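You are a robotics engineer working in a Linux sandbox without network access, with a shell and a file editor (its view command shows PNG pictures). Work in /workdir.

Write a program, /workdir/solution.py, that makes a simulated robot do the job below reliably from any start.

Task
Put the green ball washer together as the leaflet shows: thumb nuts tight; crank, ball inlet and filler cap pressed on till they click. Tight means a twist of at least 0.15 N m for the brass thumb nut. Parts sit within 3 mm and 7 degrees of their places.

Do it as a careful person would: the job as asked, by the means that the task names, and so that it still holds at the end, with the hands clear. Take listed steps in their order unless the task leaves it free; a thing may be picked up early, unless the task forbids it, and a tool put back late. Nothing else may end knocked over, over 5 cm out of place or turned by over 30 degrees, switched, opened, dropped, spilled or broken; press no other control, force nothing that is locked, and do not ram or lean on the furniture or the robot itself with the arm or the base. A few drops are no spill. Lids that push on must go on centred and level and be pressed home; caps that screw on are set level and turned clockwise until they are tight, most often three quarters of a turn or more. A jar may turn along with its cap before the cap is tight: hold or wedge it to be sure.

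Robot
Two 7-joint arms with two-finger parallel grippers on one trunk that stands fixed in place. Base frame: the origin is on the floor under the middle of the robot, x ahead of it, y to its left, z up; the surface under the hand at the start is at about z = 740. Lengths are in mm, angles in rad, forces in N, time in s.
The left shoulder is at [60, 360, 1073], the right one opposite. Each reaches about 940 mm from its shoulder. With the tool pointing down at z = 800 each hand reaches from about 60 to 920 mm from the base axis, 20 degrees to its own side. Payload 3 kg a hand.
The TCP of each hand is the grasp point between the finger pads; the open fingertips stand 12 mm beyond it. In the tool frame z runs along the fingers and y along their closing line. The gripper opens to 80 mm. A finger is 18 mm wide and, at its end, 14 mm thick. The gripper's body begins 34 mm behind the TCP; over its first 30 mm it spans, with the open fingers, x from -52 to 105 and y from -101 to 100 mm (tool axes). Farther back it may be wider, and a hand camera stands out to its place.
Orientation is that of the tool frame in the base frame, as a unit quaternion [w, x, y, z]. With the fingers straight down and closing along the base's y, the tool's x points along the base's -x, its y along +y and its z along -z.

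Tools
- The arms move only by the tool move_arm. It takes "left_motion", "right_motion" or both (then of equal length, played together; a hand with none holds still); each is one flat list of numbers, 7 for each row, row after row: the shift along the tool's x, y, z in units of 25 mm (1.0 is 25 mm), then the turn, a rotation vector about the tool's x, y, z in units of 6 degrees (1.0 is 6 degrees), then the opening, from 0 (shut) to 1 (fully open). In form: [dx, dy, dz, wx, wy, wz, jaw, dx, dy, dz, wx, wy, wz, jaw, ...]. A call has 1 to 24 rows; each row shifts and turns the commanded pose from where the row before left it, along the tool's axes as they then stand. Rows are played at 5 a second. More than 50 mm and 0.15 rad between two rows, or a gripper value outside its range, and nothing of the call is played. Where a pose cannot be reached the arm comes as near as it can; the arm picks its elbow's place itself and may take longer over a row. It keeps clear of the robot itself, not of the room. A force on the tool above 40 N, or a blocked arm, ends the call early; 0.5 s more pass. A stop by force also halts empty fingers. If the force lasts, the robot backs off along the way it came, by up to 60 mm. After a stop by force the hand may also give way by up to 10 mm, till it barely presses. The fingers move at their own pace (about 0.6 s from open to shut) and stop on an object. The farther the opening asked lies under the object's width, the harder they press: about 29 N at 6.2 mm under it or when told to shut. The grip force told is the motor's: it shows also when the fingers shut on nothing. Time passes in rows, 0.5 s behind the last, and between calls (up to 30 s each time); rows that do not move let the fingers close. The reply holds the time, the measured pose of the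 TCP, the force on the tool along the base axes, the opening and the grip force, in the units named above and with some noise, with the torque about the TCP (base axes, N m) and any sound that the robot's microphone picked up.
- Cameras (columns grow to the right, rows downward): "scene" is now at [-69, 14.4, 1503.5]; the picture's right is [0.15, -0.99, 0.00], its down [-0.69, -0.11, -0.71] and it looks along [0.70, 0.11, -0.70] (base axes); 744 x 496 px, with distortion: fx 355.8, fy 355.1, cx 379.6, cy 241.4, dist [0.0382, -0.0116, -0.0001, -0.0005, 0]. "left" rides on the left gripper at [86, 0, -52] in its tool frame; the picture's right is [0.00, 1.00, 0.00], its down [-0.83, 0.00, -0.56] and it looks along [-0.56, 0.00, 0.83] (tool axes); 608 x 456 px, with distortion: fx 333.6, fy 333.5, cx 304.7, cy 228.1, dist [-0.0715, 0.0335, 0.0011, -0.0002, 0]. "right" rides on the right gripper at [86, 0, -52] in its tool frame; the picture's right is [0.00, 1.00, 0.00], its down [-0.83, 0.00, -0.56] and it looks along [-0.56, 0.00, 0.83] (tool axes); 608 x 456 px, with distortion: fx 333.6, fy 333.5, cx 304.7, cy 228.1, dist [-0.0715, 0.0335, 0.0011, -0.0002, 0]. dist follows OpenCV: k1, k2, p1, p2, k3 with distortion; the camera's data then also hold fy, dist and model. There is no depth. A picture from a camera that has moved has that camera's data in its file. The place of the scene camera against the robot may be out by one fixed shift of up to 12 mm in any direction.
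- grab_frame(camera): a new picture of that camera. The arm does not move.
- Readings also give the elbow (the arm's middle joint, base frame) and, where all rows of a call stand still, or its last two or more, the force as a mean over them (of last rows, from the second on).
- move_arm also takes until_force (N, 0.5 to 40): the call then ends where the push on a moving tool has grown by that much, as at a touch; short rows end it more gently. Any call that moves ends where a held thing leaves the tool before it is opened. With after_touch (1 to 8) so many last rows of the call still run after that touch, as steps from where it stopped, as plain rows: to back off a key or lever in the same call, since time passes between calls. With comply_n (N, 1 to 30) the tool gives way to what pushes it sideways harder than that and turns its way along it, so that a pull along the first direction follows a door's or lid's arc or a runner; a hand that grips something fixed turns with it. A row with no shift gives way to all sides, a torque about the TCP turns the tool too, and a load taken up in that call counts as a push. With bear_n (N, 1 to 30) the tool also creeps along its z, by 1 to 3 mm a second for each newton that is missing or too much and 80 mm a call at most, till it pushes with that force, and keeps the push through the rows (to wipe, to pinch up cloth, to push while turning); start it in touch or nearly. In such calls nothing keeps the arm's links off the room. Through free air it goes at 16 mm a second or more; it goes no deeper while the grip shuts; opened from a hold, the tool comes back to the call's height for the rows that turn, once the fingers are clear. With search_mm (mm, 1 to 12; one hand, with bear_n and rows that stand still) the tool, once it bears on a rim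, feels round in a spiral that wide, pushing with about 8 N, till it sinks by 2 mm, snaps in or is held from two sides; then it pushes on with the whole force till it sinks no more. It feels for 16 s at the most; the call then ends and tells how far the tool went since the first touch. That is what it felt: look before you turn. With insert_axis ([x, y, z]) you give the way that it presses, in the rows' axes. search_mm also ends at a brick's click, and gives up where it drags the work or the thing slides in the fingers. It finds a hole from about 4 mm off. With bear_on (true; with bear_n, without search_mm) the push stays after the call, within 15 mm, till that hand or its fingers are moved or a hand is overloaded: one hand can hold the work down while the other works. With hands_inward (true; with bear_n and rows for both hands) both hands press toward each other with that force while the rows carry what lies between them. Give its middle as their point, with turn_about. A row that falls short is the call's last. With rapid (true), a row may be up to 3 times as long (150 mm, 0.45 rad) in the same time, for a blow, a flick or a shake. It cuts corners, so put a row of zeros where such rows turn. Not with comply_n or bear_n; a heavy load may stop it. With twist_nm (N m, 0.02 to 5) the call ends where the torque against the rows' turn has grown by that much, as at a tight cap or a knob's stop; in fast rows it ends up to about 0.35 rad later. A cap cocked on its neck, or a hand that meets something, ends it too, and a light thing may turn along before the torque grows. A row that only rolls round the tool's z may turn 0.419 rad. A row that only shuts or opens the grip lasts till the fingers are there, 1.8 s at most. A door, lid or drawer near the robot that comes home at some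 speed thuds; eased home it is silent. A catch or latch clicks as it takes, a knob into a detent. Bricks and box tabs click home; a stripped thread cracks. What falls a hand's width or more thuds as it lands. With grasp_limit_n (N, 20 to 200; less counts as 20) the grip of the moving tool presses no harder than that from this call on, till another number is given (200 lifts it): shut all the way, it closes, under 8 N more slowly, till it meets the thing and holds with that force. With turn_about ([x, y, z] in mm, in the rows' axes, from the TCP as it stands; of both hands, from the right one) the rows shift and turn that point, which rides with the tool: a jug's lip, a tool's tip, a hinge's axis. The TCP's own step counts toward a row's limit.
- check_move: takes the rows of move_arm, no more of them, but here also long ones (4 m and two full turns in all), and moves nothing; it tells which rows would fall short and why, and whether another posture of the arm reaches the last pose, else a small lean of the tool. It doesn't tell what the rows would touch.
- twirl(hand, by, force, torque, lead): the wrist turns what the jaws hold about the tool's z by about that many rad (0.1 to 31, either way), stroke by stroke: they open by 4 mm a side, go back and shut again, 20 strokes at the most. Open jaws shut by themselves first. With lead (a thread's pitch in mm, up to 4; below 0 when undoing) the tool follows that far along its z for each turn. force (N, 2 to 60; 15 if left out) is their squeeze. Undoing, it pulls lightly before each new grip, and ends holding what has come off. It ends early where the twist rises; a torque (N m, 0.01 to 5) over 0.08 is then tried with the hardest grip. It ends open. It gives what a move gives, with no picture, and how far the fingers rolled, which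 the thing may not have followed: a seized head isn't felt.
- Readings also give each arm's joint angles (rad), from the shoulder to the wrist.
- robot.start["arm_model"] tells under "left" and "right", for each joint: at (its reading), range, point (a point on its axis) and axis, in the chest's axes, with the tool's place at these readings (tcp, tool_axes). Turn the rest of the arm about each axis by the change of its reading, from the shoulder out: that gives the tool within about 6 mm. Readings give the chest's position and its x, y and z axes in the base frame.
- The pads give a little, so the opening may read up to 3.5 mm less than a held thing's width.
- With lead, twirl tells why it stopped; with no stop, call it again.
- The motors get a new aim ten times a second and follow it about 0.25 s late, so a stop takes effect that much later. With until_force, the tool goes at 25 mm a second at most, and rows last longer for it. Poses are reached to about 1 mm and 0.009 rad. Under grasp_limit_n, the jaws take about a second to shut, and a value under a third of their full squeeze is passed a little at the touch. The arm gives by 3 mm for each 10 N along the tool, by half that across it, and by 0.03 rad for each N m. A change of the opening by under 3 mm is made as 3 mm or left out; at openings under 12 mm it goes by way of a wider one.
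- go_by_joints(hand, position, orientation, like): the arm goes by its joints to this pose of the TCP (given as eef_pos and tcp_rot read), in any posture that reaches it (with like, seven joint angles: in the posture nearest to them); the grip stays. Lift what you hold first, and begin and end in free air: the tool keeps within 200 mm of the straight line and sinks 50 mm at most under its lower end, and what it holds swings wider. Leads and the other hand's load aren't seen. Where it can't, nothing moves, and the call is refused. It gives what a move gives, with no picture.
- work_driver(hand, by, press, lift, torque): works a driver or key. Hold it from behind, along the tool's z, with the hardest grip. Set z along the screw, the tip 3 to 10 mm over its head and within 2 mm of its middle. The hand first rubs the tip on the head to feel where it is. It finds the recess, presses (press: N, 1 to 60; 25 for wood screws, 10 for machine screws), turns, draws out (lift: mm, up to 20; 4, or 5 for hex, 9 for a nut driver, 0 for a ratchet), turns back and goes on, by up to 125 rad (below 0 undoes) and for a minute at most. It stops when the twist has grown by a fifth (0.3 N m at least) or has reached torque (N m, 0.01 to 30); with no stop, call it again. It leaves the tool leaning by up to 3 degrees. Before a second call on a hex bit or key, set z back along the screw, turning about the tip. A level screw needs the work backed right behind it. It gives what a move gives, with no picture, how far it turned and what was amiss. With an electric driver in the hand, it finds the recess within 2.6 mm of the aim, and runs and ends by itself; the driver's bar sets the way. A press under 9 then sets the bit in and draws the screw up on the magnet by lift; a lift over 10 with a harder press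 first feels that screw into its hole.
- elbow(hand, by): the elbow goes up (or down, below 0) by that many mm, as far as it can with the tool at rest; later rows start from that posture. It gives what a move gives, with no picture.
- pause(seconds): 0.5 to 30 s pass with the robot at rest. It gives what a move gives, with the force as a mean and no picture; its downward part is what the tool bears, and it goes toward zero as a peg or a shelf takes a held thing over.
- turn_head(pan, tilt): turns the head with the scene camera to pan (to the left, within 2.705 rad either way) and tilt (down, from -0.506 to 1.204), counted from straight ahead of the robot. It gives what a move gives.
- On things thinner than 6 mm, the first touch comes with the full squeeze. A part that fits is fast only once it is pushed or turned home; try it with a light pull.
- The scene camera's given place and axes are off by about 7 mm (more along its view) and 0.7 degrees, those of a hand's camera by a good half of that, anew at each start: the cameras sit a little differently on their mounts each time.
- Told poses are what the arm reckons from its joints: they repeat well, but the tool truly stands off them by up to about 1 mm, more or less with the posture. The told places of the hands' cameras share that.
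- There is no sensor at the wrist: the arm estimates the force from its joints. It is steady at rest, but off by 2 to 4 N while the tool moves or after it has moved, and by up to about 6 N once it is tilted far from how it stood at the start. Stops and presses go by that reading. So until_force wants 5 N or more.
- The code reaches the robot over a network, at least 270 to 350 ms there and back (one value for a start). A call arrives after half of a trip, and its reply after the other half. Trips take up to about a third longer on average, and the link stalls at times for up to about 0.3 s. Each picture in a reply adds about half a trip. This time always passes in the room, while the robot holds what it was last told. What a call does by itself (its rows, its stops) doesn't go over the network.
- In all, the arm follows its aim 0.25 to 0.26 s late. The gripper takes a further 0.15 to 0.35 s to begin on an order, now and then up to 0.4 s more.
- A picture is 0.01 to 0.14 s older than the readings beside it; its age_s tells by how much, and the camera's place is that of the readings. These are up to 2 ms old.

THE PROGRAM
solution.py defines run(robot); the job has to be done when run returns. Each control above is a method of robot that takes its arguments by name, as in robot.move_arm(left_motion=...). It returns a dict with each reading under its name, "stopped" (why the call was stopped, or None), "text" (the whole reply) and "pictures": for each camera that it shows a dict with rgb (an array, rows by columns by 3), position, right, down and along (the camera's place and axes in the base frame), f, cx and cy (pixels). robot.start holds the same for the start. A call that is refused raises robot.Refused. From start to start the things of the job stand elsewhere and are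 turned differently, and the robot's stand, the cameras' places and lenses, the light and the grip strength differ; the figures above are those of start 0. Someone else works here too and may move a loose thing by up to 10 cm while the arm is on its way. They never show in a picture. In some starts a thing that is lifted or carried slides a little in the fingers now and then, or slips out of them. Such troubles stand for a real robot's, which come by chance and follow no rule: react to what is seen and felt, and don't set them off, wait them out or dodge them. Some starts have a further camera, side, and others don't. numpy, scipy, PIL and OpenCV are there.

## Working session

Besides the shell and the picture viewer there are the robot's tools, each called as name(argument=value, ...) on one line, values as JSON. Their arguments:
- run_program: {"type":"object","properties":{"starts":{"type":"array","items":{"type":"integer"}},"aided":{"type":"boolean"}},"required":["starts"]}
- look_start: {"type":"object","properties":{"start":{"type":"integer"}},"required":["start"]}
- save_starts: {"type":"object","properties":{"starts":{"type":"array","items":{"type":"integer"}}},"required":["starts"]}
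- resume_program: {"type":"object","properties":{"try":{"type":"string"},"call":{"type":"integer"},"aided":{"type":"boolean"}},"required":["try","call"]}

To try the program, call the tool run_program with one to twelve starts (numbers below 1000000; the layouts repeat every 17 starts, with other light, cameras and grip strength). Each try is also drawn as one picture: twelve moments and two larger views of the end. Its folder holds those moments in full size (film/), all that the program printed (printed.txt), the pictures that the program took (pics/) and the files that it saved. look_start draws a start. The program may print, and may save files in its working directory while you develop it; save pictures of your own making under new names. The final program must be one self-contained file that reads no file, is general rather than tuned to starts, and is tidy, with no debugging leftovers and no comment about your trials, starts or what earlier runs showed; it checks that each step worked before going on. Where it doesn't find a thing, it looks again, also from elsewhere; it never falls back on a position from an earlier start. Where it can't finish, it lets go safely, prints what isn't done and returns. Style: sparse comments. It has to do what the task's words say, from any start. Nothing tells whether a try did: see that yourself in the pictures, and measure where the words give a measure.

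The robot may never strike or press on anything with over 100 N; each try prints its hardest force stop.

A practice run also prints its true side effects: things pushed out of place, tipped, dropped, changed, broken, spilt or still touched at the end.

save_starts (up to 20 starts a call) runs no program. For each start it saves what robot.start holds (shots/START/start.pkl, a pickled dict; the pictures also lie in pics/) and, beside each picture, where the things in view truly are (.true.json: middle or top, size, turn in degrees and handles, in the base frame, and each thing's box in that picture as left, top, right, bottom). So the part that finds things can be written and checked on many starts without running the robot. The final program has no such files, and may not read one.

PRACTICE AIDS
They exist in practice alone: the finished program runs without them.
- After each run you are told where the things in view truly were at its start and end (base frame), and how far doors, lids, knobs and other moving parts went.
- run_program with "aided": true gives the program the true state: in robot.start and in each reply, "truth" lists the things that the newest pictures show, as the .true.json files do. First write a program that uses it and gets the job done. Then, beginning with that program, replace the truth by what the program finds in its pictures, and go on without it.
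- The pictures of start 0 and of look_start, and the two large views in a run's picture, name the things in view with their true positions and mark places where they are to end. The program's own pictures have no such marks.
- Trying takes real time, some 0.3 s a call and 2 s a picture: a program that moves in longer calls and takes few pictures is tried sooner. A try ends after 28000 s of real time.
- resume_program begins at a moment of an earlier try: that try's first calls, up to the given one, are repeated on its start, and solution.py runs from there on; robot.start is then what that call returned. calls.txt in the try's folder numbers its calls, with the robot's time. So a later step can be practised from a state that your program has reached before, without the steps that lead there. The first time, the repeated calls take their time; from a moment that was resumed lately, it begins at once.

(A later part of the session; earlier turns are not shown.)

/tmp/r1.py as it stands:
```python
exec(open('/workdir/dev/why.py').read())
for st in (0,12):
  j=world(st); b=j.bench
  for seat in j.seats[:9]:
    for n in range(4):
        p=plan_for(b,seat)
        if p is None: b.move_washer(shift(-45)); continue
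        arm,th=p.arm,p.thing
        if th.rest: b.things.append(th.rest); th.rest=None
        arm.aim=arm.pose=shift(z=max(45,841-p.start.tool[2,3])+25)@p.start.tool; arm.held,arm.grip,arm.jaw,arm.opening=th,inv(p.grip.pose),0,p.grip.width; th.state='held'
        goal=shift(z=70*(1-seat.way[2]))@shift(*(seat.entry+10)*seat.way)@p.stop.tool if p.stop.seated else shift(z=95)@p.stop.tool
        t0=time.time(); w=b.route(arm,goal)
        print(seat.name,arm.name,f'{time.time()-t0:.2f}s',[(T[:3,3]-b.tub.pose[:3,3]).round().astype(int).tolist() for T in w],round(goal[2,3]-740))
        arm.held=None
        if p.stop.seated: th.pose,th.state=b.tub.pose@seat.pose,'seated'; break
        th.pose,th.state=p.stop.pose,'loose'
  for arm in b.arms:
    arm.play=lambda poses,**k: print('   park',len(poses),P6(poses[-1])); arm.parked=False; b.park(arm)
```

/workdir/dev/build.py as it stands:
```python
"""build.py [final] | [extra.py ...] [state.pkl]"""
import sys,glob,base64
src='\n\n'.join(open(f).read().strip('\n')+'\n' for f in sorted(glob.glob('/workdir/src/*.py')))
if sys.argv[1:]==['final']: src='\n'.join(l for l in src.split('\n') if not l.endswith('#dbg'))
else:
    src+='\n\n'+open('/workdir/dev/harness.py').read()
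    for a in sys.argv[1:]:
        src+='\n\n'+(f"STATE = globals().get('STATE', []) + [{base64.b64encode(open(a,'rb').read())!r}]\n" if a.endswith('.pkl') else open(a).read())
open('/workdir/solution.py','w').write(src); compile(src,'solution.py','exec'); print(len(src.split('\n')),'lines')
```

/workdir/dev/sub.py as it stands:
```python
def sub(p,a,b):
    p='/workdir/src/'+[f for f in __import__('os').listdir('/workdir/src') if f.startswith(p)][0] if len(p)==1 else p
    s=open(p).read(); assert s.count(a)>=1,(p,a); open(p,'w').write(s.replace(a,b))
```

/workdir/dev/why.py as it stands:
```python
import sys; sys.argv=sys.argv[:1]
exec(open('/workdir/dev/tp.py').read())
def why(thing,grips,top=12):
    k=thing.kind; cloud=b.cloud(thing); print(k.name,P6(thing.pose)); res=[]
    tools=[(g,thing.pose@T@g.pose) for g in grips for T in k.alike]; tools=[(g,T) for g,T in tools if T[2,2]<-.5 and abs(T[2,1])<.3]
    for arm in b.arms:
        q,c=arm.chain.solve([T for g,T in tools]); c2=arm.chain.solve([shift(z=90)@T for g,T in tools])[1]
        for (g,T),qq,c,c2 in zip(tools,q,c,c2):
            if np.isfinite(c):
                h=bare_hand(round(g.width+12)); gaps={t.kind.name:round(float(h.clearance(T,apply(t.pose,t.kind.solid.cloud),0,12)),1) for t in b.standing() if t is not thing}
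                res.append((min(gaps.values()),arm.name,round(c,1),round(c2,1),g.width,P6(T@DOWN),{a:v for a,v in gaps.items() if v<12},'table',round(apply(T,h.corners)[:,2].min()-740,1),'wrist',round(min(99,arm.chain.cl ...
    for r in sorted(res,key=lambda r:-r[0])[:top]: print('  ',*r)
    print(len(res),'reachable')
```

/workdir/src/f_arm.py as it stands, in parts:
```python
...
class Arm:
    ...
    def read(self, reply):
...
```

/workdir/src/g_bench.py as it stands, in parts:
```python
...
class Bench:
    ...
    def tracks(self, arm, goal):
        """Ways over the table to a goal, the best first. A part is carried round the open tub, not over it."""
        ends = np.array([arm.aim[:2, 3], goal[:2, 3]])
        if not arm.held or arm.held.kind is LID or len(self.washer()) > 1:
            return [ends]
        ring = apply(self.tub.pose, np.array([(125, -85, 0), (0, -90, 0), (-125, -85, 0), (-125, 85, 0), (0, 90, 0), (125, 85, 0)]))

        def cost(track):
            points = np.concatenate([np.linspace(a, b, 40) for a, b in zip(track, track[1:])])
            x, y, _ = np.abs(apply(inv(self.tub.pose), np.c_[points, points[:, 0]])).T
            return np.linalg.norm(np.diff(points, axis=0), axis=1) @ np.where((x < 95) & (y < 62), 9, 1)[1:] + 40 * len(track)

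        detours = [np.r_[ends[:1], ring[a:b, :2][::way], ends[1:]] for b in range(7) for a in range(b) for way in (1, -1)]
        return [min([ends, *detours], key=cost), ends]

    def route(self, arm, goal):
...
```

```bash
cd /workdir; export OMP_NUM_THREADS=1 OPENBLAS_NUM_THREADS=1; cat > /tmp/p6.py <<'EOF'
exec(open('/workdir/dev/sub.py').read())
sub('g','''np.array([(125, -85, 0), (0, -90, 0), (-125, -85, 0), (-125, 85, 0), (0, 90, 0), (125, 85, 0)]))''','''np.array([(0, -90, 0), (-125, -85, 0), (-125, 85, 0), (0, 90, 0)]))''')
sub('g','''for b in range(7) for a in range(b) for way in (1, -1)]
        return [min([ends, *detours], key=cost), ends]
''','''for b in range(5) for a in range(b) for way in (1, -1)]
        return [track for track in sorted(detours, key=cost)[:4] if cost(track) < cost(ends)] + [ends]
''')
EOF
python3 /tmp/p6.py; python3 /tmp/r1.py; python3 dev/build.py
```

```text
far brush pad left 0.06s [[92, 147, 205], [81, 0, 205]] 172
near brush pad left 0.14s [[188, 231, 205], [-12, 138, 205], [-125, 85, 205], [-81, 0, 205]] 172
right lower bearing right 0.05s [[-117, -127, 145], [0, -90, 145], [0, -52, 145]] 127
left lower bearing right 0.13s [[65, -108, 160], [-108, -87, 160], [-125, -85, 160], [-151, 69, 160]] 114
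left lower bearing left 0.06s [[-151, 69, 160], [0, 90, 160], [0, 52, 160]] 127
roller right 0.07s [[83, -206, 190], [0, 0, 190]] 134
right upper bearing right 0.06s [[-58, -277, 145], [0, -52, 145]] 137
left upper bearing right 0.15s [[105, -359, 160], [-125, -85, 160], [-125, 85, 160], [0, 90, 160], [0, 52, 160]] 138
crank right 0.03s [[-61, -210, 126], [42, -132, 142]] 142
lid left 0.05s [[-71, 208, 160], [6, 0, 160]] 147
   park 14 [430 470 1020|0 180 -0]
   park 16 [430 -470 1020|-0 180 0]
far brush pad left 0.08s [[115, 229, 205], [81, 0, 205]] 168
near brush pad left 0.11s [[175, 104, 205], [-23, 92, 205], [-125, 85, 205], [-81, 0, 205]] 171
right lower bearing right 0.03s [[40, -130, 126], [-5, -177, 111]] 111
right lower bearing left 0.04s [[-5, -177, 145], [0, -52, 145]] 127
left lower bearing left 0.09s [[182, -118, 130], [160, 203, 130]] 114
left lower bearing left 0.06s [[160, 203, 145], [0, 90, 145], [0, 52, 145]] 127
roller right 0.08s [[146, -251, 175], [0, -90, 175], [-3, 0, 175]] 134
right upper bearing right 0.06s [[40, -284, 145], [0, -52, 145]] 137
left upper bearing right 0.48s [[9, -332, 175], [-125, -85, 175], [-125, -76, 175], [-125, 85, 175], [0, 52, 175]] 140
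crank right 0.03s [[-65, -182, 126], [42, -132, 142]] 142
lid left 0.05s [[12, 185, 160], [6, 0, 160]] 147
   park 13 [430 470 1020|0 180 -0]
   park 19 [430 -470 1020|-0 180 -0]
2308 lines
```

run_program(starts=[113,114,116,128,129,132,134,135,136,137,139,141])

```text
start 113: the program ran to its end; ended at 1245 s after 541 calls; force stops 0; side effects: none; picture: runs/032_start113/film.png
truly, at the start (base frame, mm): blue brush pad middle [824.0, 177.0, 770.0], turned -86.0 degrees; white lower bearing middle [824.0, -56.0, 748.0], turned -93.0 degrees; black upper bearing middle [660.0, -244.0, 756.0], turned -84.0 degrees; blue brush pad middle [874.0, 286.0, 770.0], turned -56.0 degrees; white lower bearing middle [644.0, -170.0, 748.0], turned -111.0 degrees; black upper bearing middle [778.0, -286.0, 756.0], turned -108.0 degrees; cream brush roller middle [815.0, -178.0, 772.0], turned -14.0 degrees; green washer lid middle [687.0, 215.0, 752.0], turned -88.0 degrees; white flag sign middle [825.0, 410.0, 780.0], turned -120.0 degrees; red-handled crank middle [638.0, -102.0, 750.0], turned -30.0 degrees; brass thumb nut middle [538.0, -83.0, 746.0], turned -89.0 degrees; brass thumb nut middle [595.0, -204.0, 746.0], turned -55.0 degrees; brass thumb nut middle [535.0, -148.0, 746.0], turned -86.0 degrees; brass thumb nut middle [636.0, -286.0, 746.0], turned -63.0 degrees; yellow ball inlet middle [573.0, 400.0, 755.0], turned -105.0 degrees; blue filler cap middle [648.0, 406.0, 750.0], turned -100.0 degrees
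truly, at the end (base frame, mm): cream brush roller middle [719.0, 38.0, 807.0], turned 180.0 degrees; green washer lid middle [718.0, 48.0, 852.0], turned -91.0 degrees; white flag sign middle [724.0, 48.0, 880.0], turned -91.0 degrees; red-handled crank middle [719.0, -47.0, 786.0], turned 131.0 degrees; brass thumb nut middle [643.0, -14.0, 851.0], turned -99.0 degrees; brass thumb nut middle [644.0, 112.0, 851.0], turned -37.0 degrees; brass thumb nut middle [794.0, 111.0, 851.0], turned -10.0 degrees; brass thumb nut middle [793.0, -15.0, 851.0], turned -54.0 degrees; yellow ball inlet middle [671.0, 49.0, 854.0], turned -136.0 degrees; blue filler cap middle [773.0, 48.0, 848.0], turned -131.0 degrees
Not fitted [] unsure []
TROUBLES ['there is no room to take the lower bearing', 'the thumb nut slipped out of the fingers'] {'STOPOVER': 2, 'SEARCHED': 6, 'SLID': 7, 'LOST': 1}
END calls 541 robot time 1245 real 1564 cpu 50

start 114: the program ran to its end; ended at 1500 s after 610 calls; force stops 0; side effects: none; picture: runs/032_start114/film.png
truly, at the start (base frame, mm): blue brush pad middle [888.0, 253.0, 770.0], turned -80.0 degrees; white lower bearing middle [857.0, 32.0, 748.0], turned -115.0 degrees; black upper bearing middle [715.0, -134.0, 756.0], turned -70.0 degrees; blue brush pad middle [829.0, 382.0, 770.0], turned -118.0 degrees; white lower bearing middle [760.0, 20.0, 748.0], turned -72.0 degrees; black upper bearing middle [684.0, -182.0, 756.0], turned -87.0 degrees; cream brush roller middle [822.0, -113.0, 772.0], turned -25.0 degrees; green washer lid middle [681.0, 335.0, 752.0], turned -91.0 degrees; white flag sign middle [799.0, 516.0, 780.0], turned -111.0 degrees; red-handled crank middle [598.0, -11.0, 750.0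], turned -31.0 degrees; brass thumb nut middle [587.0, -116.0, 746.0], turned -70.0 degrees; brass thumb nut middle [664.0, -235.0, 746.0], turned -112.0 degrees; brass thumb nut middle [650.0, -110.0, 746.0], turned -97.0 degrees; brass thumb nut middle [610.0, -177.0, 746.0], turned -110.0 degrees; yellow ball inlet middle [588.0, 467.0, 755.0], turned -94.0 degrees; blue filler cap middle [662.0, 449.0, 750.0], turned -109.0 degrees
truly, at the end (base frame, mm): blue brush pad middle [633.0, 152.0, 809.0], turned 90.0 degrees; cream brush roller middle [709.0, 145.0, 803.0], turned 174.0 degrees; green washer lid middle [709.0, 152.0, 852.0], turned -90.0 degrees; white flag sign middle [714.0, 152.0, 880.0], turned -90.0 degrees; red-handled crank middle [709.0, 59.0, 791.0], turned -86.0 degrees; brass thumb nut middle [634.0, 215.0, 851.0], turned -59.0 degrees; brass thumb nut middle [783.0, 89.0, 851.0], turned 66.0 degrees; brass thumb nut middle [784.0, 215.0, 851.0], turned -101.0 degrees; brass thumb nut middle [633.0, 89.0, 851.0], turned -116.0 degrees; yellow ball inlet middle [662.0, 152.0, 854.0], turned -124.0 degrees; blue filler cap middle [764.0, 152.0, 848.0], turned -139.0 degrees
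Not fitted [] unsure []
TROUBLES ['the brush pad slipped out of the fingers', 'the lower bearing slipped out of the fingers'] {'STOPOVER': 5, 'SHOVE': 2, 'SEARCHED': 6, 'SLID': 1, 'LOST': 1}
END calls 610 robot time 1500 real 1782 cpu 108

start 116: the program ran to its end; ended at 1178 s after 525 calls; force stops 0; side effects: none; picture: runs/032_start116/film.png
truly, at the start (base frame, mm): blue brush pad middle [839.0, 268.0, 770.0], turned -106.0 degrees; white lower bearing middle [805.0, 45.0, 748.0], turned -58.0 degrees; black upper bearing middle [657.0, -136.0, 756.0], turned -115.0 degrees; blue brush pad middle [844.0, 435.0, 770.0], turned -107.0 degrees; white lower bearing middle [720.0, -83.0, 748.0], turned -102.0 degrees; black upper bearing middle [712.0, -158.0, 756.0], turned -89.0 degrees; cream brush roller middle [789.0, -107.0, 772.0], turned -4.0 degrees; green washer lid middle [698.0, 336.0, 752.0], turned -93.0 degrees; white flag sign middle [766.0, 505.0, 780.0], turned -105.0 degrees; red-handled crank middle [586.0, -46.0, 750.0], turned 1.0 degrees; brass thumb nut middle [657.0, -7.0, 746.0], turned -85.0 degrees; brass thumb nut middle [580.0, -118.0, 746.0], turned -69.0 degrees; brass thumb nut middle [662.0, -54.0, 746.0], turned -69.0 degrees; brass thumb nut middle [564.0, -182.0, 746.0], turned -61.0 degrees; yellow ball inlet middle [627.0, 514.0, 755.0], turned -71.0 degrees; blue filler cap middle [703.0, 455.0, 750.0], turned -89.0 degrees
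truly, at the end (base frame, mm): cream brush roller middle [718.0, 141.0, 807.0], turned -180.0 degrees; green washer lid middle [720.0, 152.0, 852.0], turned -90.0 degrees; white flag sign middle [724.0, 152.0, 880.0], turned -90.0 degrees; red-handled crank middle [719.0, 56.0, 786.0], turned 175.0 degrees; brass thumb nut middle [794.0, 89.0, 851.0], turned -161.0 degrees; brass thumb nut middle [643.0, 214.0, 851.0], turned -53.0 degrees; brass thumb nut middle [793.0, 215.0, 851.0], turned -67.0 degrees; brass thumb nut middle [644.0, 88.0, 851.0], turned -71.0 degrees; yellow ball inlet middle [673.0, 152.0, 854.0], turned -100.0 degrees; blue filler cap middle [775.0, 153.0, 848.0], turned -89.0 degrees; wooden sign holder middle [766.0, 505.0, 750.0], turned -105.0 degrees
Not fitted [] unsure []
TROUBLES ['the crank slipped out of the fingers'] {'STOPOVER': 1, 'SEARCHED': 9, 'SLID': 4, 'LOST': 1}
END calls 525 robot time 1178 real 1550 cpu 44

start 128: the program ran to its end; ended at 1175 s after 465 calls; force stops 0; side effects: none; picture: runs/032_start128/film.png
truly, at the start (base frame, mm): blue brush pad middle [775.0, 278.0, 770.0], turned -115.0 degrees; white lower bearing middle [757.0, 32.0, 748.0], turned -125.0 degrees; black upper bearing middle [726.0, -139.0, 756.0], turned -76.0 degrees; blue brush pad middle [806.0, 361.0, 770.0], turned -91.0 degrees; white lower bearing middle [743.0, -32.0, 748.0], turned -123.0 degrees; black upper bearing middle [592.0, -172.0, 756.0], turned -58.0 degrees; cream brush roller middle [859.0, -30.0, 772.0], turned -7.0 degrees; green washer lid middle [625.0, 342.0, 752.0], turned -94.0 degrees; white flag sign middle [827.0, 498.0, 780.0], turned -86.0 degrees; red-handled crank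 middle [622.0, 1.0, 750.0], turned -4.0 degrees; brass thumb nut middle [567.0, -88.0, 746.0], turned -91.0 degrees; brass thumb nut middle [632.0, -218.0, 746.0], turned -57.0 degrees; brass thumb nut middle [669.0, -89.0, 746.0], turned -88.0 degrees; brass thumb nut middle [592.0, -126.0, 746.0], turned -87.0 degrees; yellow ball inlet middle [629.0, 489.0, 755.0], turned -100.0 degrees; blue filler cap middle [729.0, 455.0, 750.0], turned -82.0 degrees
truly, at the end (base frame, mm): blue brush pad middle [610.0, 151.0, 809.0], turned 93.0 degrees; black upper bearing middle [683.0, 208.0, 824.0], turned -87.0 degrees; blue brush pad middle [762.0, 160.0, 809.0], turned -87.0 degrees; white lower bearing middle [689.0, 103.0, 800.0], turned -87.0 degrees; black upper bearing middle [653.0, 161.0, 759.0], turned 132.0 degrees; cream brush roller middle [686.0, 164.0, 809.0], turned -25.0 degrees; green washer lid middle [625.0, 342.0, 752.0], turned -94.0 degrees; white flag sign middle [827.0, 498.0, 780.0], turned -86.0 degrees; red-handled crank middle [690.0, 57.0, 750.0], turned 12.0 degrees; brass thumb nut middle [567.0, -88.0, 746.0], turned -91.0 degrees; brass thumb nut middle [632.0, -218.0, 746.0], turned -57.0 degrees; brass thumb nut middle [669.0, -89.0, 746.0], turned -88.0 degrees; brass thumb nut middle [592.0, -126.0, 746.0], turned -87.0 degrees; yellow ball inlet middle [629.0, 489.0, 755.0], turned -100.0 degrees; blue filler cap middle [729.0, 455.0, 750.0], turned -82.0 degrees
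Not fitted ['crank', 'lid', 'near right thumb nut', 'near left thumb nut', 'far left thumb nut', 'far right thumb nut', 'filler cap', 'ball inlet', 'sign'] unsure []
TROUBLES ['the brush pad slipped out of the fingers', 'the brush pad is hidden from the hand', 'the crank slipped out of the fingers', 'something is in the way', 'something is in the way', 'something is in the way', 'something is in the way', 'something is in the way', 'the crank does not click', 'the crank slipped out of the fingers', 'the crank is hidden from the hand', 'the crank is hidden from the hand', 'the crank is hidden from the hand', 'the crank is hidden from the hand'] {'STOPOVER': 8, 'SHOVE': 5, 'SLID': 4, 'LOST': 2}
END calls 465 robot time 1174 real 1083 cpu 95

start 129: the program ran to its end; ended at 1389 s after 604 calls; force stops 0; side effects: none; picture: runs/032_start129/film.png
truly, at the start (base frame, mm): blue brush pad middle [869.0, 178.0, 770.0], turned -109.0 degrees; white lower bearing middle [713.0, -72.0, 748.0], turned -99.0 degrees; black upper bearing middle [717.0, -235.0, 756.0], turned -98.0 degrees; blue brush pad middle [797.0, 330.0, 770.0], turned -70.0 degrees; white lower bearing middle [722.0, -184.0, 748.0], turned -118.0 degrees; black upper bearing middle [805.0, -315.0, 756.0], turned -92.0 degrees; cream brush roller middle [823.0, -200.0, 772.0], turned -35.0 degrees; green washer lid middle [624.0, 246.0, 752.0], turned -89.0 degrees; white flag sign middle [801.0, 419.0, 780.0], turned -65.0 degrees; red-handled crank middle [635.0, -118.0, 750.0], turned -13.0 degrees; brass thumb nut middle [533.0, -165.0, 746.0], turned -80.0 degrees; brass thumb nut middle [601.0, -292.0, 746.0], turned -76.0 degrees; brass thumb nut middle [667.0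, -224.0, 746.0], turned -68.0 degrees; brass thumb nut middle [581.0, -226.0, 746.0], turned -72.0 degrees; yellow ball inlet middle [629.0, 391.0, 755.0], turned -69.0 degrees; blue filler cap middle [711.0, 358.0, 750.0], turned -79.0 degrees
truly, at the end (base frame, mm): cream brush roller middle [719.0, 38.0, 807.0], turned 180.0 degrees; green washer lid middle [720.0, 49.0, 852.0], turned -90.0 degrees; white flag sign middle [727.0, 48.0, 880.0], turned -90.0 degrees; red-handled crank middle [718.0, -47.0, 786.0], turned 178.0 degrees; brass thumb nut middle [794.0, 112.0, 851.0], turned -49.0 degrees; brass thumb nut middle [795.0, -14.0, 851.0], turned -59.0 degrees; brass thumb nut middle [644.0, 111.0, 851.0], turned -51.0 degrees; brass thumb nut middle [645.0, -15.0, 851.0], turned -70.0 degrees; yellow ball inlet middle [673.0, 48.0, 854.0], turned -99.0 degrees; blue filler cap middle [775.0, 49.0, 848.0], turned -108.0 degrees
Not fitted [] unsure []
TROUBLES ['the brush pad slipped out of the fingers'] {'STOPOVER': 2, 'SEARCHED': 11, 'SLID': 6}
END calls 604 robot time 1389 real 1851 cpu 81

start 132: the program ran to its end; ended at 1455 s after 610 calls; force stops 0; side effects: none; picture: runs/032_start132/film.png
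truly, at the start (base frame, mm): blue brush pad middle [882.0, 211.0, 770.0], turned -99.0 degrees; white lower bearing middle [704.0, -115.0, 748.0], turned -87.0 degrees; black upper bearing middle [709.0, -207.0, 756.0], turned -114.0 degrees; blue brush pad middle [792.0, 210.0, 770.0], turned -117.0 degrees; white lower bearing middle [713.0, -146.0, 748.0], turned -91.0 degrees; black upper bearing middle [696.0, -336.0, 756.0], turned -64.0 degrees; cream brush roller middle [823.0, -164.0, 772.0], turned 20.0 degrees; green washer lid middle [660.0, 219.0, 752.0], turned -85.0 degrees; white flag sign middle [795.0, 432.0, 780.0], turned -94.0 degrees; red-handled crank middle [629.0, -111.0, 750.0], turned 3.0 degrees; brass thumb nut middle [528.0, -158.0, 746.0], turned -87.0 degrees; brass thumb nut middle [568.0, -287.0, 746.0], turned -119.0 degrees; brass thumb nut middle [579.0, -191.0, 746.0], turned -77.0 degrees; brass thumb nut middle [639.0, -274.0, 746.0], turned -90.0 degrees; yellow ball inlet middle [721.0, 446.0, 755.0], turned -87.0 degrees; blue filler cap middle [809.0, 326.0, 750.0], turned -116.0 degrees
truly, at the end (base frame, mm): cream brush roller middle [720.0, 40.0, 807.0], turned -180.0 degrees; green washer lid middle [719.0, 50.0, 852.0], turned -90.0 degrees; white flag sign middle [795.0, 433.0, 780.0], turned -94.0 degrees; red-handled crank middle [720.0, -45.0, 786.0], turned 2.0 degrees; brass thumb nut middle [644.0, -13.0, 851.0], turned -86.0 degrees; brass thumb nut middle [794.0, 113.0, 851.0], turned -95.0 degrees; brass thumb nut middle [644.0, 113.0, 851.0], turned -76.0 degrees; brass thumb nut middle [794.0, -13.0, 851.0], turned -95.0 degrees; yellow ball inlet middle [672.0, 50.0, 854.0], turned -116.0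 degrees; blue filler cap middle [774.0, 50.0, 848.0], turned 168.0 degrees
!! Stuck there is no way to bring the sign to its seat
Not fitted ['sign'] unsure []
TROUBLES ['the fingers missed the thumb nut', 'the hand met something at the filler cap', 'the hand met something at the filler cap', 'the hand met something at the filler cap'] {'STOPOVER': 1, 'SEARCHED': 5, 'SLID': 1, 'LOST': 2}
END calls 610 robot time 1454 real 1822 cpu 177

start 134: the program ran to its end; ended at 1196 s after 532 calls; force stops 0; side effects: none; picture: runs/032_start134/film.png
truly, at the start (base frame, mm): blue brush pad middle [827.0, 184.0, 770.0], turned -62.0 degrees; white lower bearing middle [768.0, -56.0, 748.0], turned -104.0 degrees; black upper bearing middle [696.0, -224.0, 756.0], turned -88.0 degrees; blue brush pad middle [829.0, 299.0, 770.0], turned -99.0 degrees; white lower bearing middle [703.0, -112.0, 748.0], turned -80.0 degrees; black upper bearing middle [702.0, -279.0, 756.0], turned -95.0 degrees; cream brush roller middle [820.0, -184.0, 772.0], turned 9.0 degrees; green washer lid middle [675.0, 233.0, 752.0], turned -85.0 degrees; white flag sign middle [776.0, 416.0, 780.0], turned -81.0 degrees; red-handled crank middle [586.0, -125.0, 750.0], turned -31.0 degrees; brass thumb nut middle [593.0, -197.0, 746.0], turned -107.0 degrees; brass thumb nut middle [653.0, -323.0, 746.0], turned -124.0 degrees; brass thumb nut middle [673.0, -170.0, 746.0], turned -82.0 degrees; brass thumb nut middle [543.0, -277.0, 746.0], turned -78.0 degrees; yellow ball inlet middle [609.0, 376.0, 755.0], turned -51.0 degrees; blue filler cap middle [697.0, 385.0, 750.0], turned -57.0 degrees
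truly, at the end (base frame, mm): cream brush roller middle [719.0, 39.0, 807.0], turned 179.0 degrees; green washer lid middle [720.0, 49.0, 852.0], turned -91.0 degrees; white flag sign middle [725.0, 48.0, 880.0], turned -91.0 degrees; red-handled crank middle [717.0, -46.0, 786.0], turned 168.0 degrees; brass thumb nut middle [643.0, -13.0, 851.0], turned -101.0 degrees; brass thumb nut middle [793.0, -15.0, 851.0], turned -109.0 degrees; brass thumb nut middle [645.0, 113.0, 851.0], turned -80.0 degrees; brass thumb nut middle [795.0, 111.0, 851.0], turned -56.0 degrees; yellow ball inlet middle [673.0, 49.0, 854.0], turned -81.0 degrees; blue filler cap middle [775.0, 48.0, 848.0], turned -88.0 degrees; wooden sign holder middle [776.0, 416.0, 750.0], turned -81.0 degrees
Not fitted [] unsure []
TROUBLES [] {'STOPOVER': 1, 'SEARCHED': 6, 'SLID': 1}
END calls 532 robot time 1196 real 1601 cpu 49

start 135: the program ran to its end; ended at 1212 s after 522 calls; force stops 0; side effects: none; picture: runs/032_start135/film.png
truly, at the start (base frame, mm): blue brush pad middle [883.0, 207.0, 770.0], turned -96.0 degrees; white lower bearing middle [581.0, -15.0, 748.0], turned -92.0 degrees; black upper bearing middle [788.0, -134.0, 756.0], turned -67.0 degrees; blue brush pad middle [856.0, 280.0, 770.0], turned -112.0 degrees; white lower bearing middle [727.0, -140.0, 748.0], turned -69.0 degrees; black upper bearing middle [701.0, -281.0, 756.0], turned -59.0 degrees; cream brush roller middle [806.0, -245.0, 772.0], turned -18.0 degrees; green washer lid middle [698.0, 224.0, 752.0], turned -84.0 degrees; white flag sign middle [791.0, 390.0, 780.0], turned -59.0 degrees; red-handled crank middle [581.0, -86.0, 750.0], turned -24.0 degrees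; brass thumb nut middle [652.0, -92.0, 746.0], turned -75.0 degrees; brass thumb nut middle [547.0, -173.0, 746.0], turned -84.0 degrees; brass thumb nut middle [602.0, -196.0, 746.0], turned -57.0 degrees; brass thumb nut middle [598.0, -286.0, 746.0], turned -57.0 degrees; yellow ball inlet middle [581.0, 404.0, 755.0], turned -92.0 degrees; blue filler cap middle [717.0, 429.0, 750.0], turned -91.0 degrees
truly, at the end (base frame, mm): cream brush roller middle [719.0, 39.0, 807.0], turned 180.0 degrees; green washer lid middle [720.0, 50.0, 852.0], turned -90.0 degrees; white flag sign middle [726.0, 50.0, 880.0], turned -90.0 degrees; red-handled crank middle [718.0, -46.0, 786.0], turned 169.0 degrees; brass thumb nut middle [794.0, 112.0, 851.0], turned -140.0 degrees; brass thumb nut middle [644.0, 113.0, 851.0], turned -66.0 degrees; brass thumb nut middle [644.0, -13.0, 851.0], turned -52.0 degrees; brass thumb nut middle [794.0, -14.0, 851.0], turned 80.0 degrees; yellow ball inlet middle [673.0, 50.0, 854.0], turned -122.0 degrees; blue filler cap middle [775.0, 50.0, 848.0], turned -134.0 degrees
Not fitted [] unsure []
TROUBLES [] {'SEARCHED': 8}
END calls 522 robot time 1212 real 1620 cpu 39

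start 136: the program ran to its end; ended at 1174 s after 488 calls; force stops 0; side effects: none; picture: runs/032_start136/film.png
truly, at the start (base frame, mm): blue brush pad middle [805.0, 196.0, 770.0], turned -88.0 degrees; white lower bearing middle [603.0, -77.0, 748.0], turned -86.0 degrees; black upper bearing middle [662.0, -227.0, 756.0], turned -66.0 degrees; blue brush pad middle [902.0, 277.0, 770.0], turned -55.0 degrees; white lower bearing middle [785.0, -58.0, 748.0], turned -89.0 degrees; black upper bearing middle [825.0, -309.0, 756.0], turned -58.0 degrees; cream brush roller middle [805.0, -166.0, 772.0], turned 13.0 degrees; green washer lid middle [643.0, 258.0, 752.0], turned -91.0 degrees; white flag sign middle [799.0, 402.0, 780.0], turned -87.0 degrees; red-handled crank middle [642.0, -143.0, 750.0], turned -14.0 degrees; brass thumb nut middle [541.0, -214.0, 746.0], turned -89.0 degrees; brass thumb nut middle [586.0, -249.0, 746.0], turned -84.0 degrees; brass thumb nut middle [563.0, -158.0, 746.0], turned -107.0 degrees; brass thumb nut middle [601.0, -208.0, 746.0], turned -95.0 degrees; yellow ball inlet middle [590.0, 419.0, 755.0], turned -69.0 degrees; blue filler cap middle [688.0, 403.0, 750.0], turned -56.0 degrees
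truly, at the end (base frame, mm): cream brush roller middle [719.0, 41.0, 807.0], turned -179.0 degrees; green washer lid middle [718.0, 52.0, 852.0], turned -90.0 degrees; white flag sign middle [724.0, 52.0, 880.0], turned -90.0 degrees; red-handled crank middle [720.0, -44.0, 786.0], turned 9.0 degrees; brass thumb nut middle [643.0, -12.0, 851.0], turned -105.0 degrees; brass thumb nut middle [793.0, -11.0, 851.0], turned -84.0 degrees; brass thumb nut middle [642.0, 114.0, 851.0], turned -116.0 degrees; brass thumb nut middle [792.0, 115.0, 851.0], turned -55.0 degrees; yellow ball inlet middle [671.0, 51.0, 854.0], turned -99.0 degrees; blue filler cap middle [773.0, 52.0, 848.0], turned -85.0 degrees
Not fitted [] unsure []
TROUBLES ['there is no room to take the lower bearing'] {'STOPOVER': 2, 'SEARCHED': 3, 'SLID': 1}
END calls 488 robot time 1173 real 1559 cpu 45

start 137: the program ran to its end; ended at 1294 s after 566 calls; force stops 0; side effects: none; picture: runs/032_start137/film.png
truly, at the start (base frame, mm): blue brush pad middle [877.0, 169.0, 770.0], turned -96.0 degrees; white lower bearing middle [659.0, -81.0, 748.0], turned -62.0 degrees; black upper bearing middle [660.0, -266.0, 756.0], turned -126.0 degrees; blue brush pad middle [878.0, 291.0, 770.0], turned -78.0 degrees; white lower bearing middle [686.0, -185.0, 748.0], turned -78.0 degrees; black upper bearing middle [764.0, -255.0, 756.0], turned -92.0 degrees; cream brush roller middle [841.0, -225.0, 772.0], turned 3.0 degrees; green washer lid middle [694.0, 253.0, 752.0], turned -92.0 degrees; white flag sign middle [825.0, 429.0, 780.0], turned -61.0 degrees; red-handled crank middle [566.0, -126.0, 750.0], turned -29.0 degrees; brass thumb nut middle [587.0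, -208.0, 746.0], turned -86.0 degrees; brass thumb nut middle [554.0, -291.0, 746.0], turned -68.0 degrees; brass thumb nut middle [633.0, -200.0, 746.0], turned -102.0 degrees; brass thumb nut middle [766.0, -219.0, 746.0], turned -79.0 degrees; yellow ball inlet middle [620.0, 387.0, 755.0], turned -59.0 degrees; blue filler cap middle [734.0, 405.0, 750.0], turned -64.0 degrees
truly, at the end (base frame, mm): blue brush pad middle [651.0, 49.0, 809.0], turned 111.0 degrees; cream brush roller middle [718.0, 40.0, 807.0], turned -180.0 degrees; green washer lid middle [719.0, 50.0, 852.0], turned -89.0 degrees; white flag sign middle [725.0, 49.0, 880.0], turned -89.0 degrees; red-handled crank middle [719.0, -45.0, 786.0], turned 21.0 degrees; brass thumb nut middle [642.0, 112.0, 851.0], turned -86.0 degrees; brass thumb nut middle [792.0, 114.0, 851.0], turned -49.0 degrees; brass thumb nut middle [644.0, -14.0, 851.0], turned -98.0 degrees; brass thumb nut middle [794.0, -12.0, 851.0], turned -86.0 degrees; yellow ball inlet middle [672.0, 49.0, 854.0], turned -88.0 degrees; blue filler cap middle [774.0, 51.0, 848.0], turned -92.0 degrees
Not fitted [] unsure []
TROUBLES [] {'STOPOVER': 1, 'SEARCHED': 8, 'SLID': 4}
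END calls 566 robot time 1293 real 1785 cpu 50

start 139: the program ran to its end; ended at 1167 s after 494 calls; force stops 0; side effects: none; picture: runs/032_start139/film.png
truly, at the start (base frame, mm): blue brush pad middle [775.0, 264.0, 770.0], turned -105.0 degrees; white lower bearing middle [781.0, -70.0, 748.0], turned -118.0 degrees; black upper bearing middle [639.0, -186.0, 756.0], turned -111.0 degrees; blue brush pad middle [820.0, 325.0, 770.0], turned -93.0 degrees; white lower bearing middle [694.0, -204.0, 748.0], turned -79.0 degrees; black upper bearing middle [717.0, -258.0, 756.0], turned -64.0 degrees; cream brush roller middle [792.0, -183.0, 772.0], turned 5.0 degrees; green washer lid middle [649.0, 236.0, 752.0], turned -87.0 degrees; white flag sign middle [883.0, 338.0, 780.0], turned -105.0 degrees; red-handled crank middle [584.0, -96.0, 750.0], turned 17.0 degrees; brass thumb nut middle [576.0, -217.0, 746.0], turned -118.0 degrees; brass thumb nut middle [618.0, -325.0, 746.0], turned -89.0 degrees; brass thumb nut middle [670.0, -124.0, 746.0], turned -110.0 degrees; brass thumb nut middle [640.0, -269.0, 746.0], turned -70.0 degrees; yellow ball inlet middle [612.0, 393.0, 755.0], turned -97.0 degrees; blue filler cap middle [775.0, 402.0, 750.0], turned -92.0 degrees
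truly, at the end (base frame, mm): cream brush roller middle [719.0, 40.0, 807.0], turned -180.0 degrees; green washer lid middle [719.0, 49.0, 852.0], turned -90.0 degrees; white flag sign middle [725.0, 49.0, 880.0], turned -90.0 degrees; red-handled crank middle [719.0, -45.0, 786.0], turned 171.0 degrees; brass thumb nut middle [644.0, -13.0, 851.0], turned -122.0 degrees; brass thumb nut middle [644.0, 113.0, 851.0], turned -62.0 degrees; brass thumb nut middle [794.0, 113.0, 851.0], turned 169.0 degrees; brass thumb nut middle [794.0, -13.0, 851.0], turned -72.0 degrees; yellow ball inlet middle [672.0, 49.0, 854.0], turned -127.0 degrees
Not fitted [] unsure []
TROUBLES [] {'STOPOVER': 1, 'SEARCHED': 4}
END calls 494 robot time 1167 real 1489 cpu 45

start 141: the program ran to its end; ended at 1345 s after 570 calls; force stops 0; side effects: course sign is still touched; picture: runs/032_start141/film.png
truly, at the start (base frame, mm): blue brush pad middle [804.0, 170.0, 770.0], turned -121.0 degrees; white lower bearing middle [726.0, -82.0, 748.0], turned -83.0 degrees; black upper bearing middle [785.0, -235.0, 756.0], turned -112.0 degrees; blue brush pad middle [790.0, 262.0, 770.0], turned -116.0 degrees; white lower bearing middle [701.0, -182.0, 748.0], turned -93.0 degrees; black upper bearing middle [747.0, -332.0, 756.0], turned -83.0 degrees; cream brush roller middle [845.0, -127.0, 772.0], turned -23.0 degrees; green washer lid middle [625.0, 217.0, 752.0], turned -87.0 degrees; white flag sign middle [916.0, 259.0, 780.0], turned -84.0 degrees; red-handled crank middle [622.0, -72.0, 750.0], turned -16.0 degrees; brass thumb nut middle [584.0, -215.0, 746.0], turned -101.0 degrees; brass thumb nut middle [648.0, -330.0, 746.0], turned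 -94.0 degrees; brass thumb nut middle [649.0, -170.0, 746.0], turned -53.0 degrees; brass thumb nut middle [540.0, -126.0, 746.0], turned -98.0 degrees; yellow ball inlet middle [630.0, 347.0, 755.0], turned -83.0 degrees; blue filler cap middle [777.0, 358.0, 750.0], turned -95.0 degrees
truly, at the end (base frame, mm): cream brush roller middle [706.0, 49.0, 807.0], turned 178.0 degrees; green washer lid middle [706.0, 60.0, 852.0], turned -92.0 degrees; white flag sign middle [798.0, 153.0, 921.0], turned 163.0 degrees; red-handled crank middle [703.0, -36.0, 786.0], turned 11.0 degrees; brass thumb nut middle [629.0, -1.0, 851.0], turned -104.0 degrees; brass thumb nut middle [779.0, -6.0, 851.0], turned -88.0 degrees; brass thumb nut middle [784.0, 120.0, 851.0], turned -45.0 degrees; brass thumb nut middle [634.0, 125.0, 851.0], turned -121.0 degrees; yellow ball inlet middle [660.0, 62.0, 854.0], turned -115.0 degrees; blue filler cap middle [761.0, 58.0, 848.0], turned -113.0 degrees; green washer tub middle [707.0, 59.0, 798.0], turned -92.0 degrees; wooden sign holder middle [918.0, 258.0, 750.0], turned -85.0 degrees; leaflet middle [1044.0, -45.0, 873.0], turned -85.0 degrees; wooden roller rest middle [851.0, -118.0, 745.0], turned -113.0 degrees
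Not fitted ['sign'] unsure []
TROUBLES ['the sign does not go in', 'the arm did not get there', 'the arm did not get there', 'the arm did not get there', 'the arm did not get there', 'the arm did not get there', 'the arm did not get there', 'the arm did not get there', 'the arm did not get there', 'the arm did not get there', 'the arm did not get there', 'the arm did not get there', 'the arm did not get there', 'the arm did not get there', 'the arm did not get there', 'the arm did not get there'] {'STOPOVER': 1, 'SEARCHED': 7, 'SLID': 5, 'LOST': 1}
END calls 570 robot time 1344 real 1756 cpu 55
```

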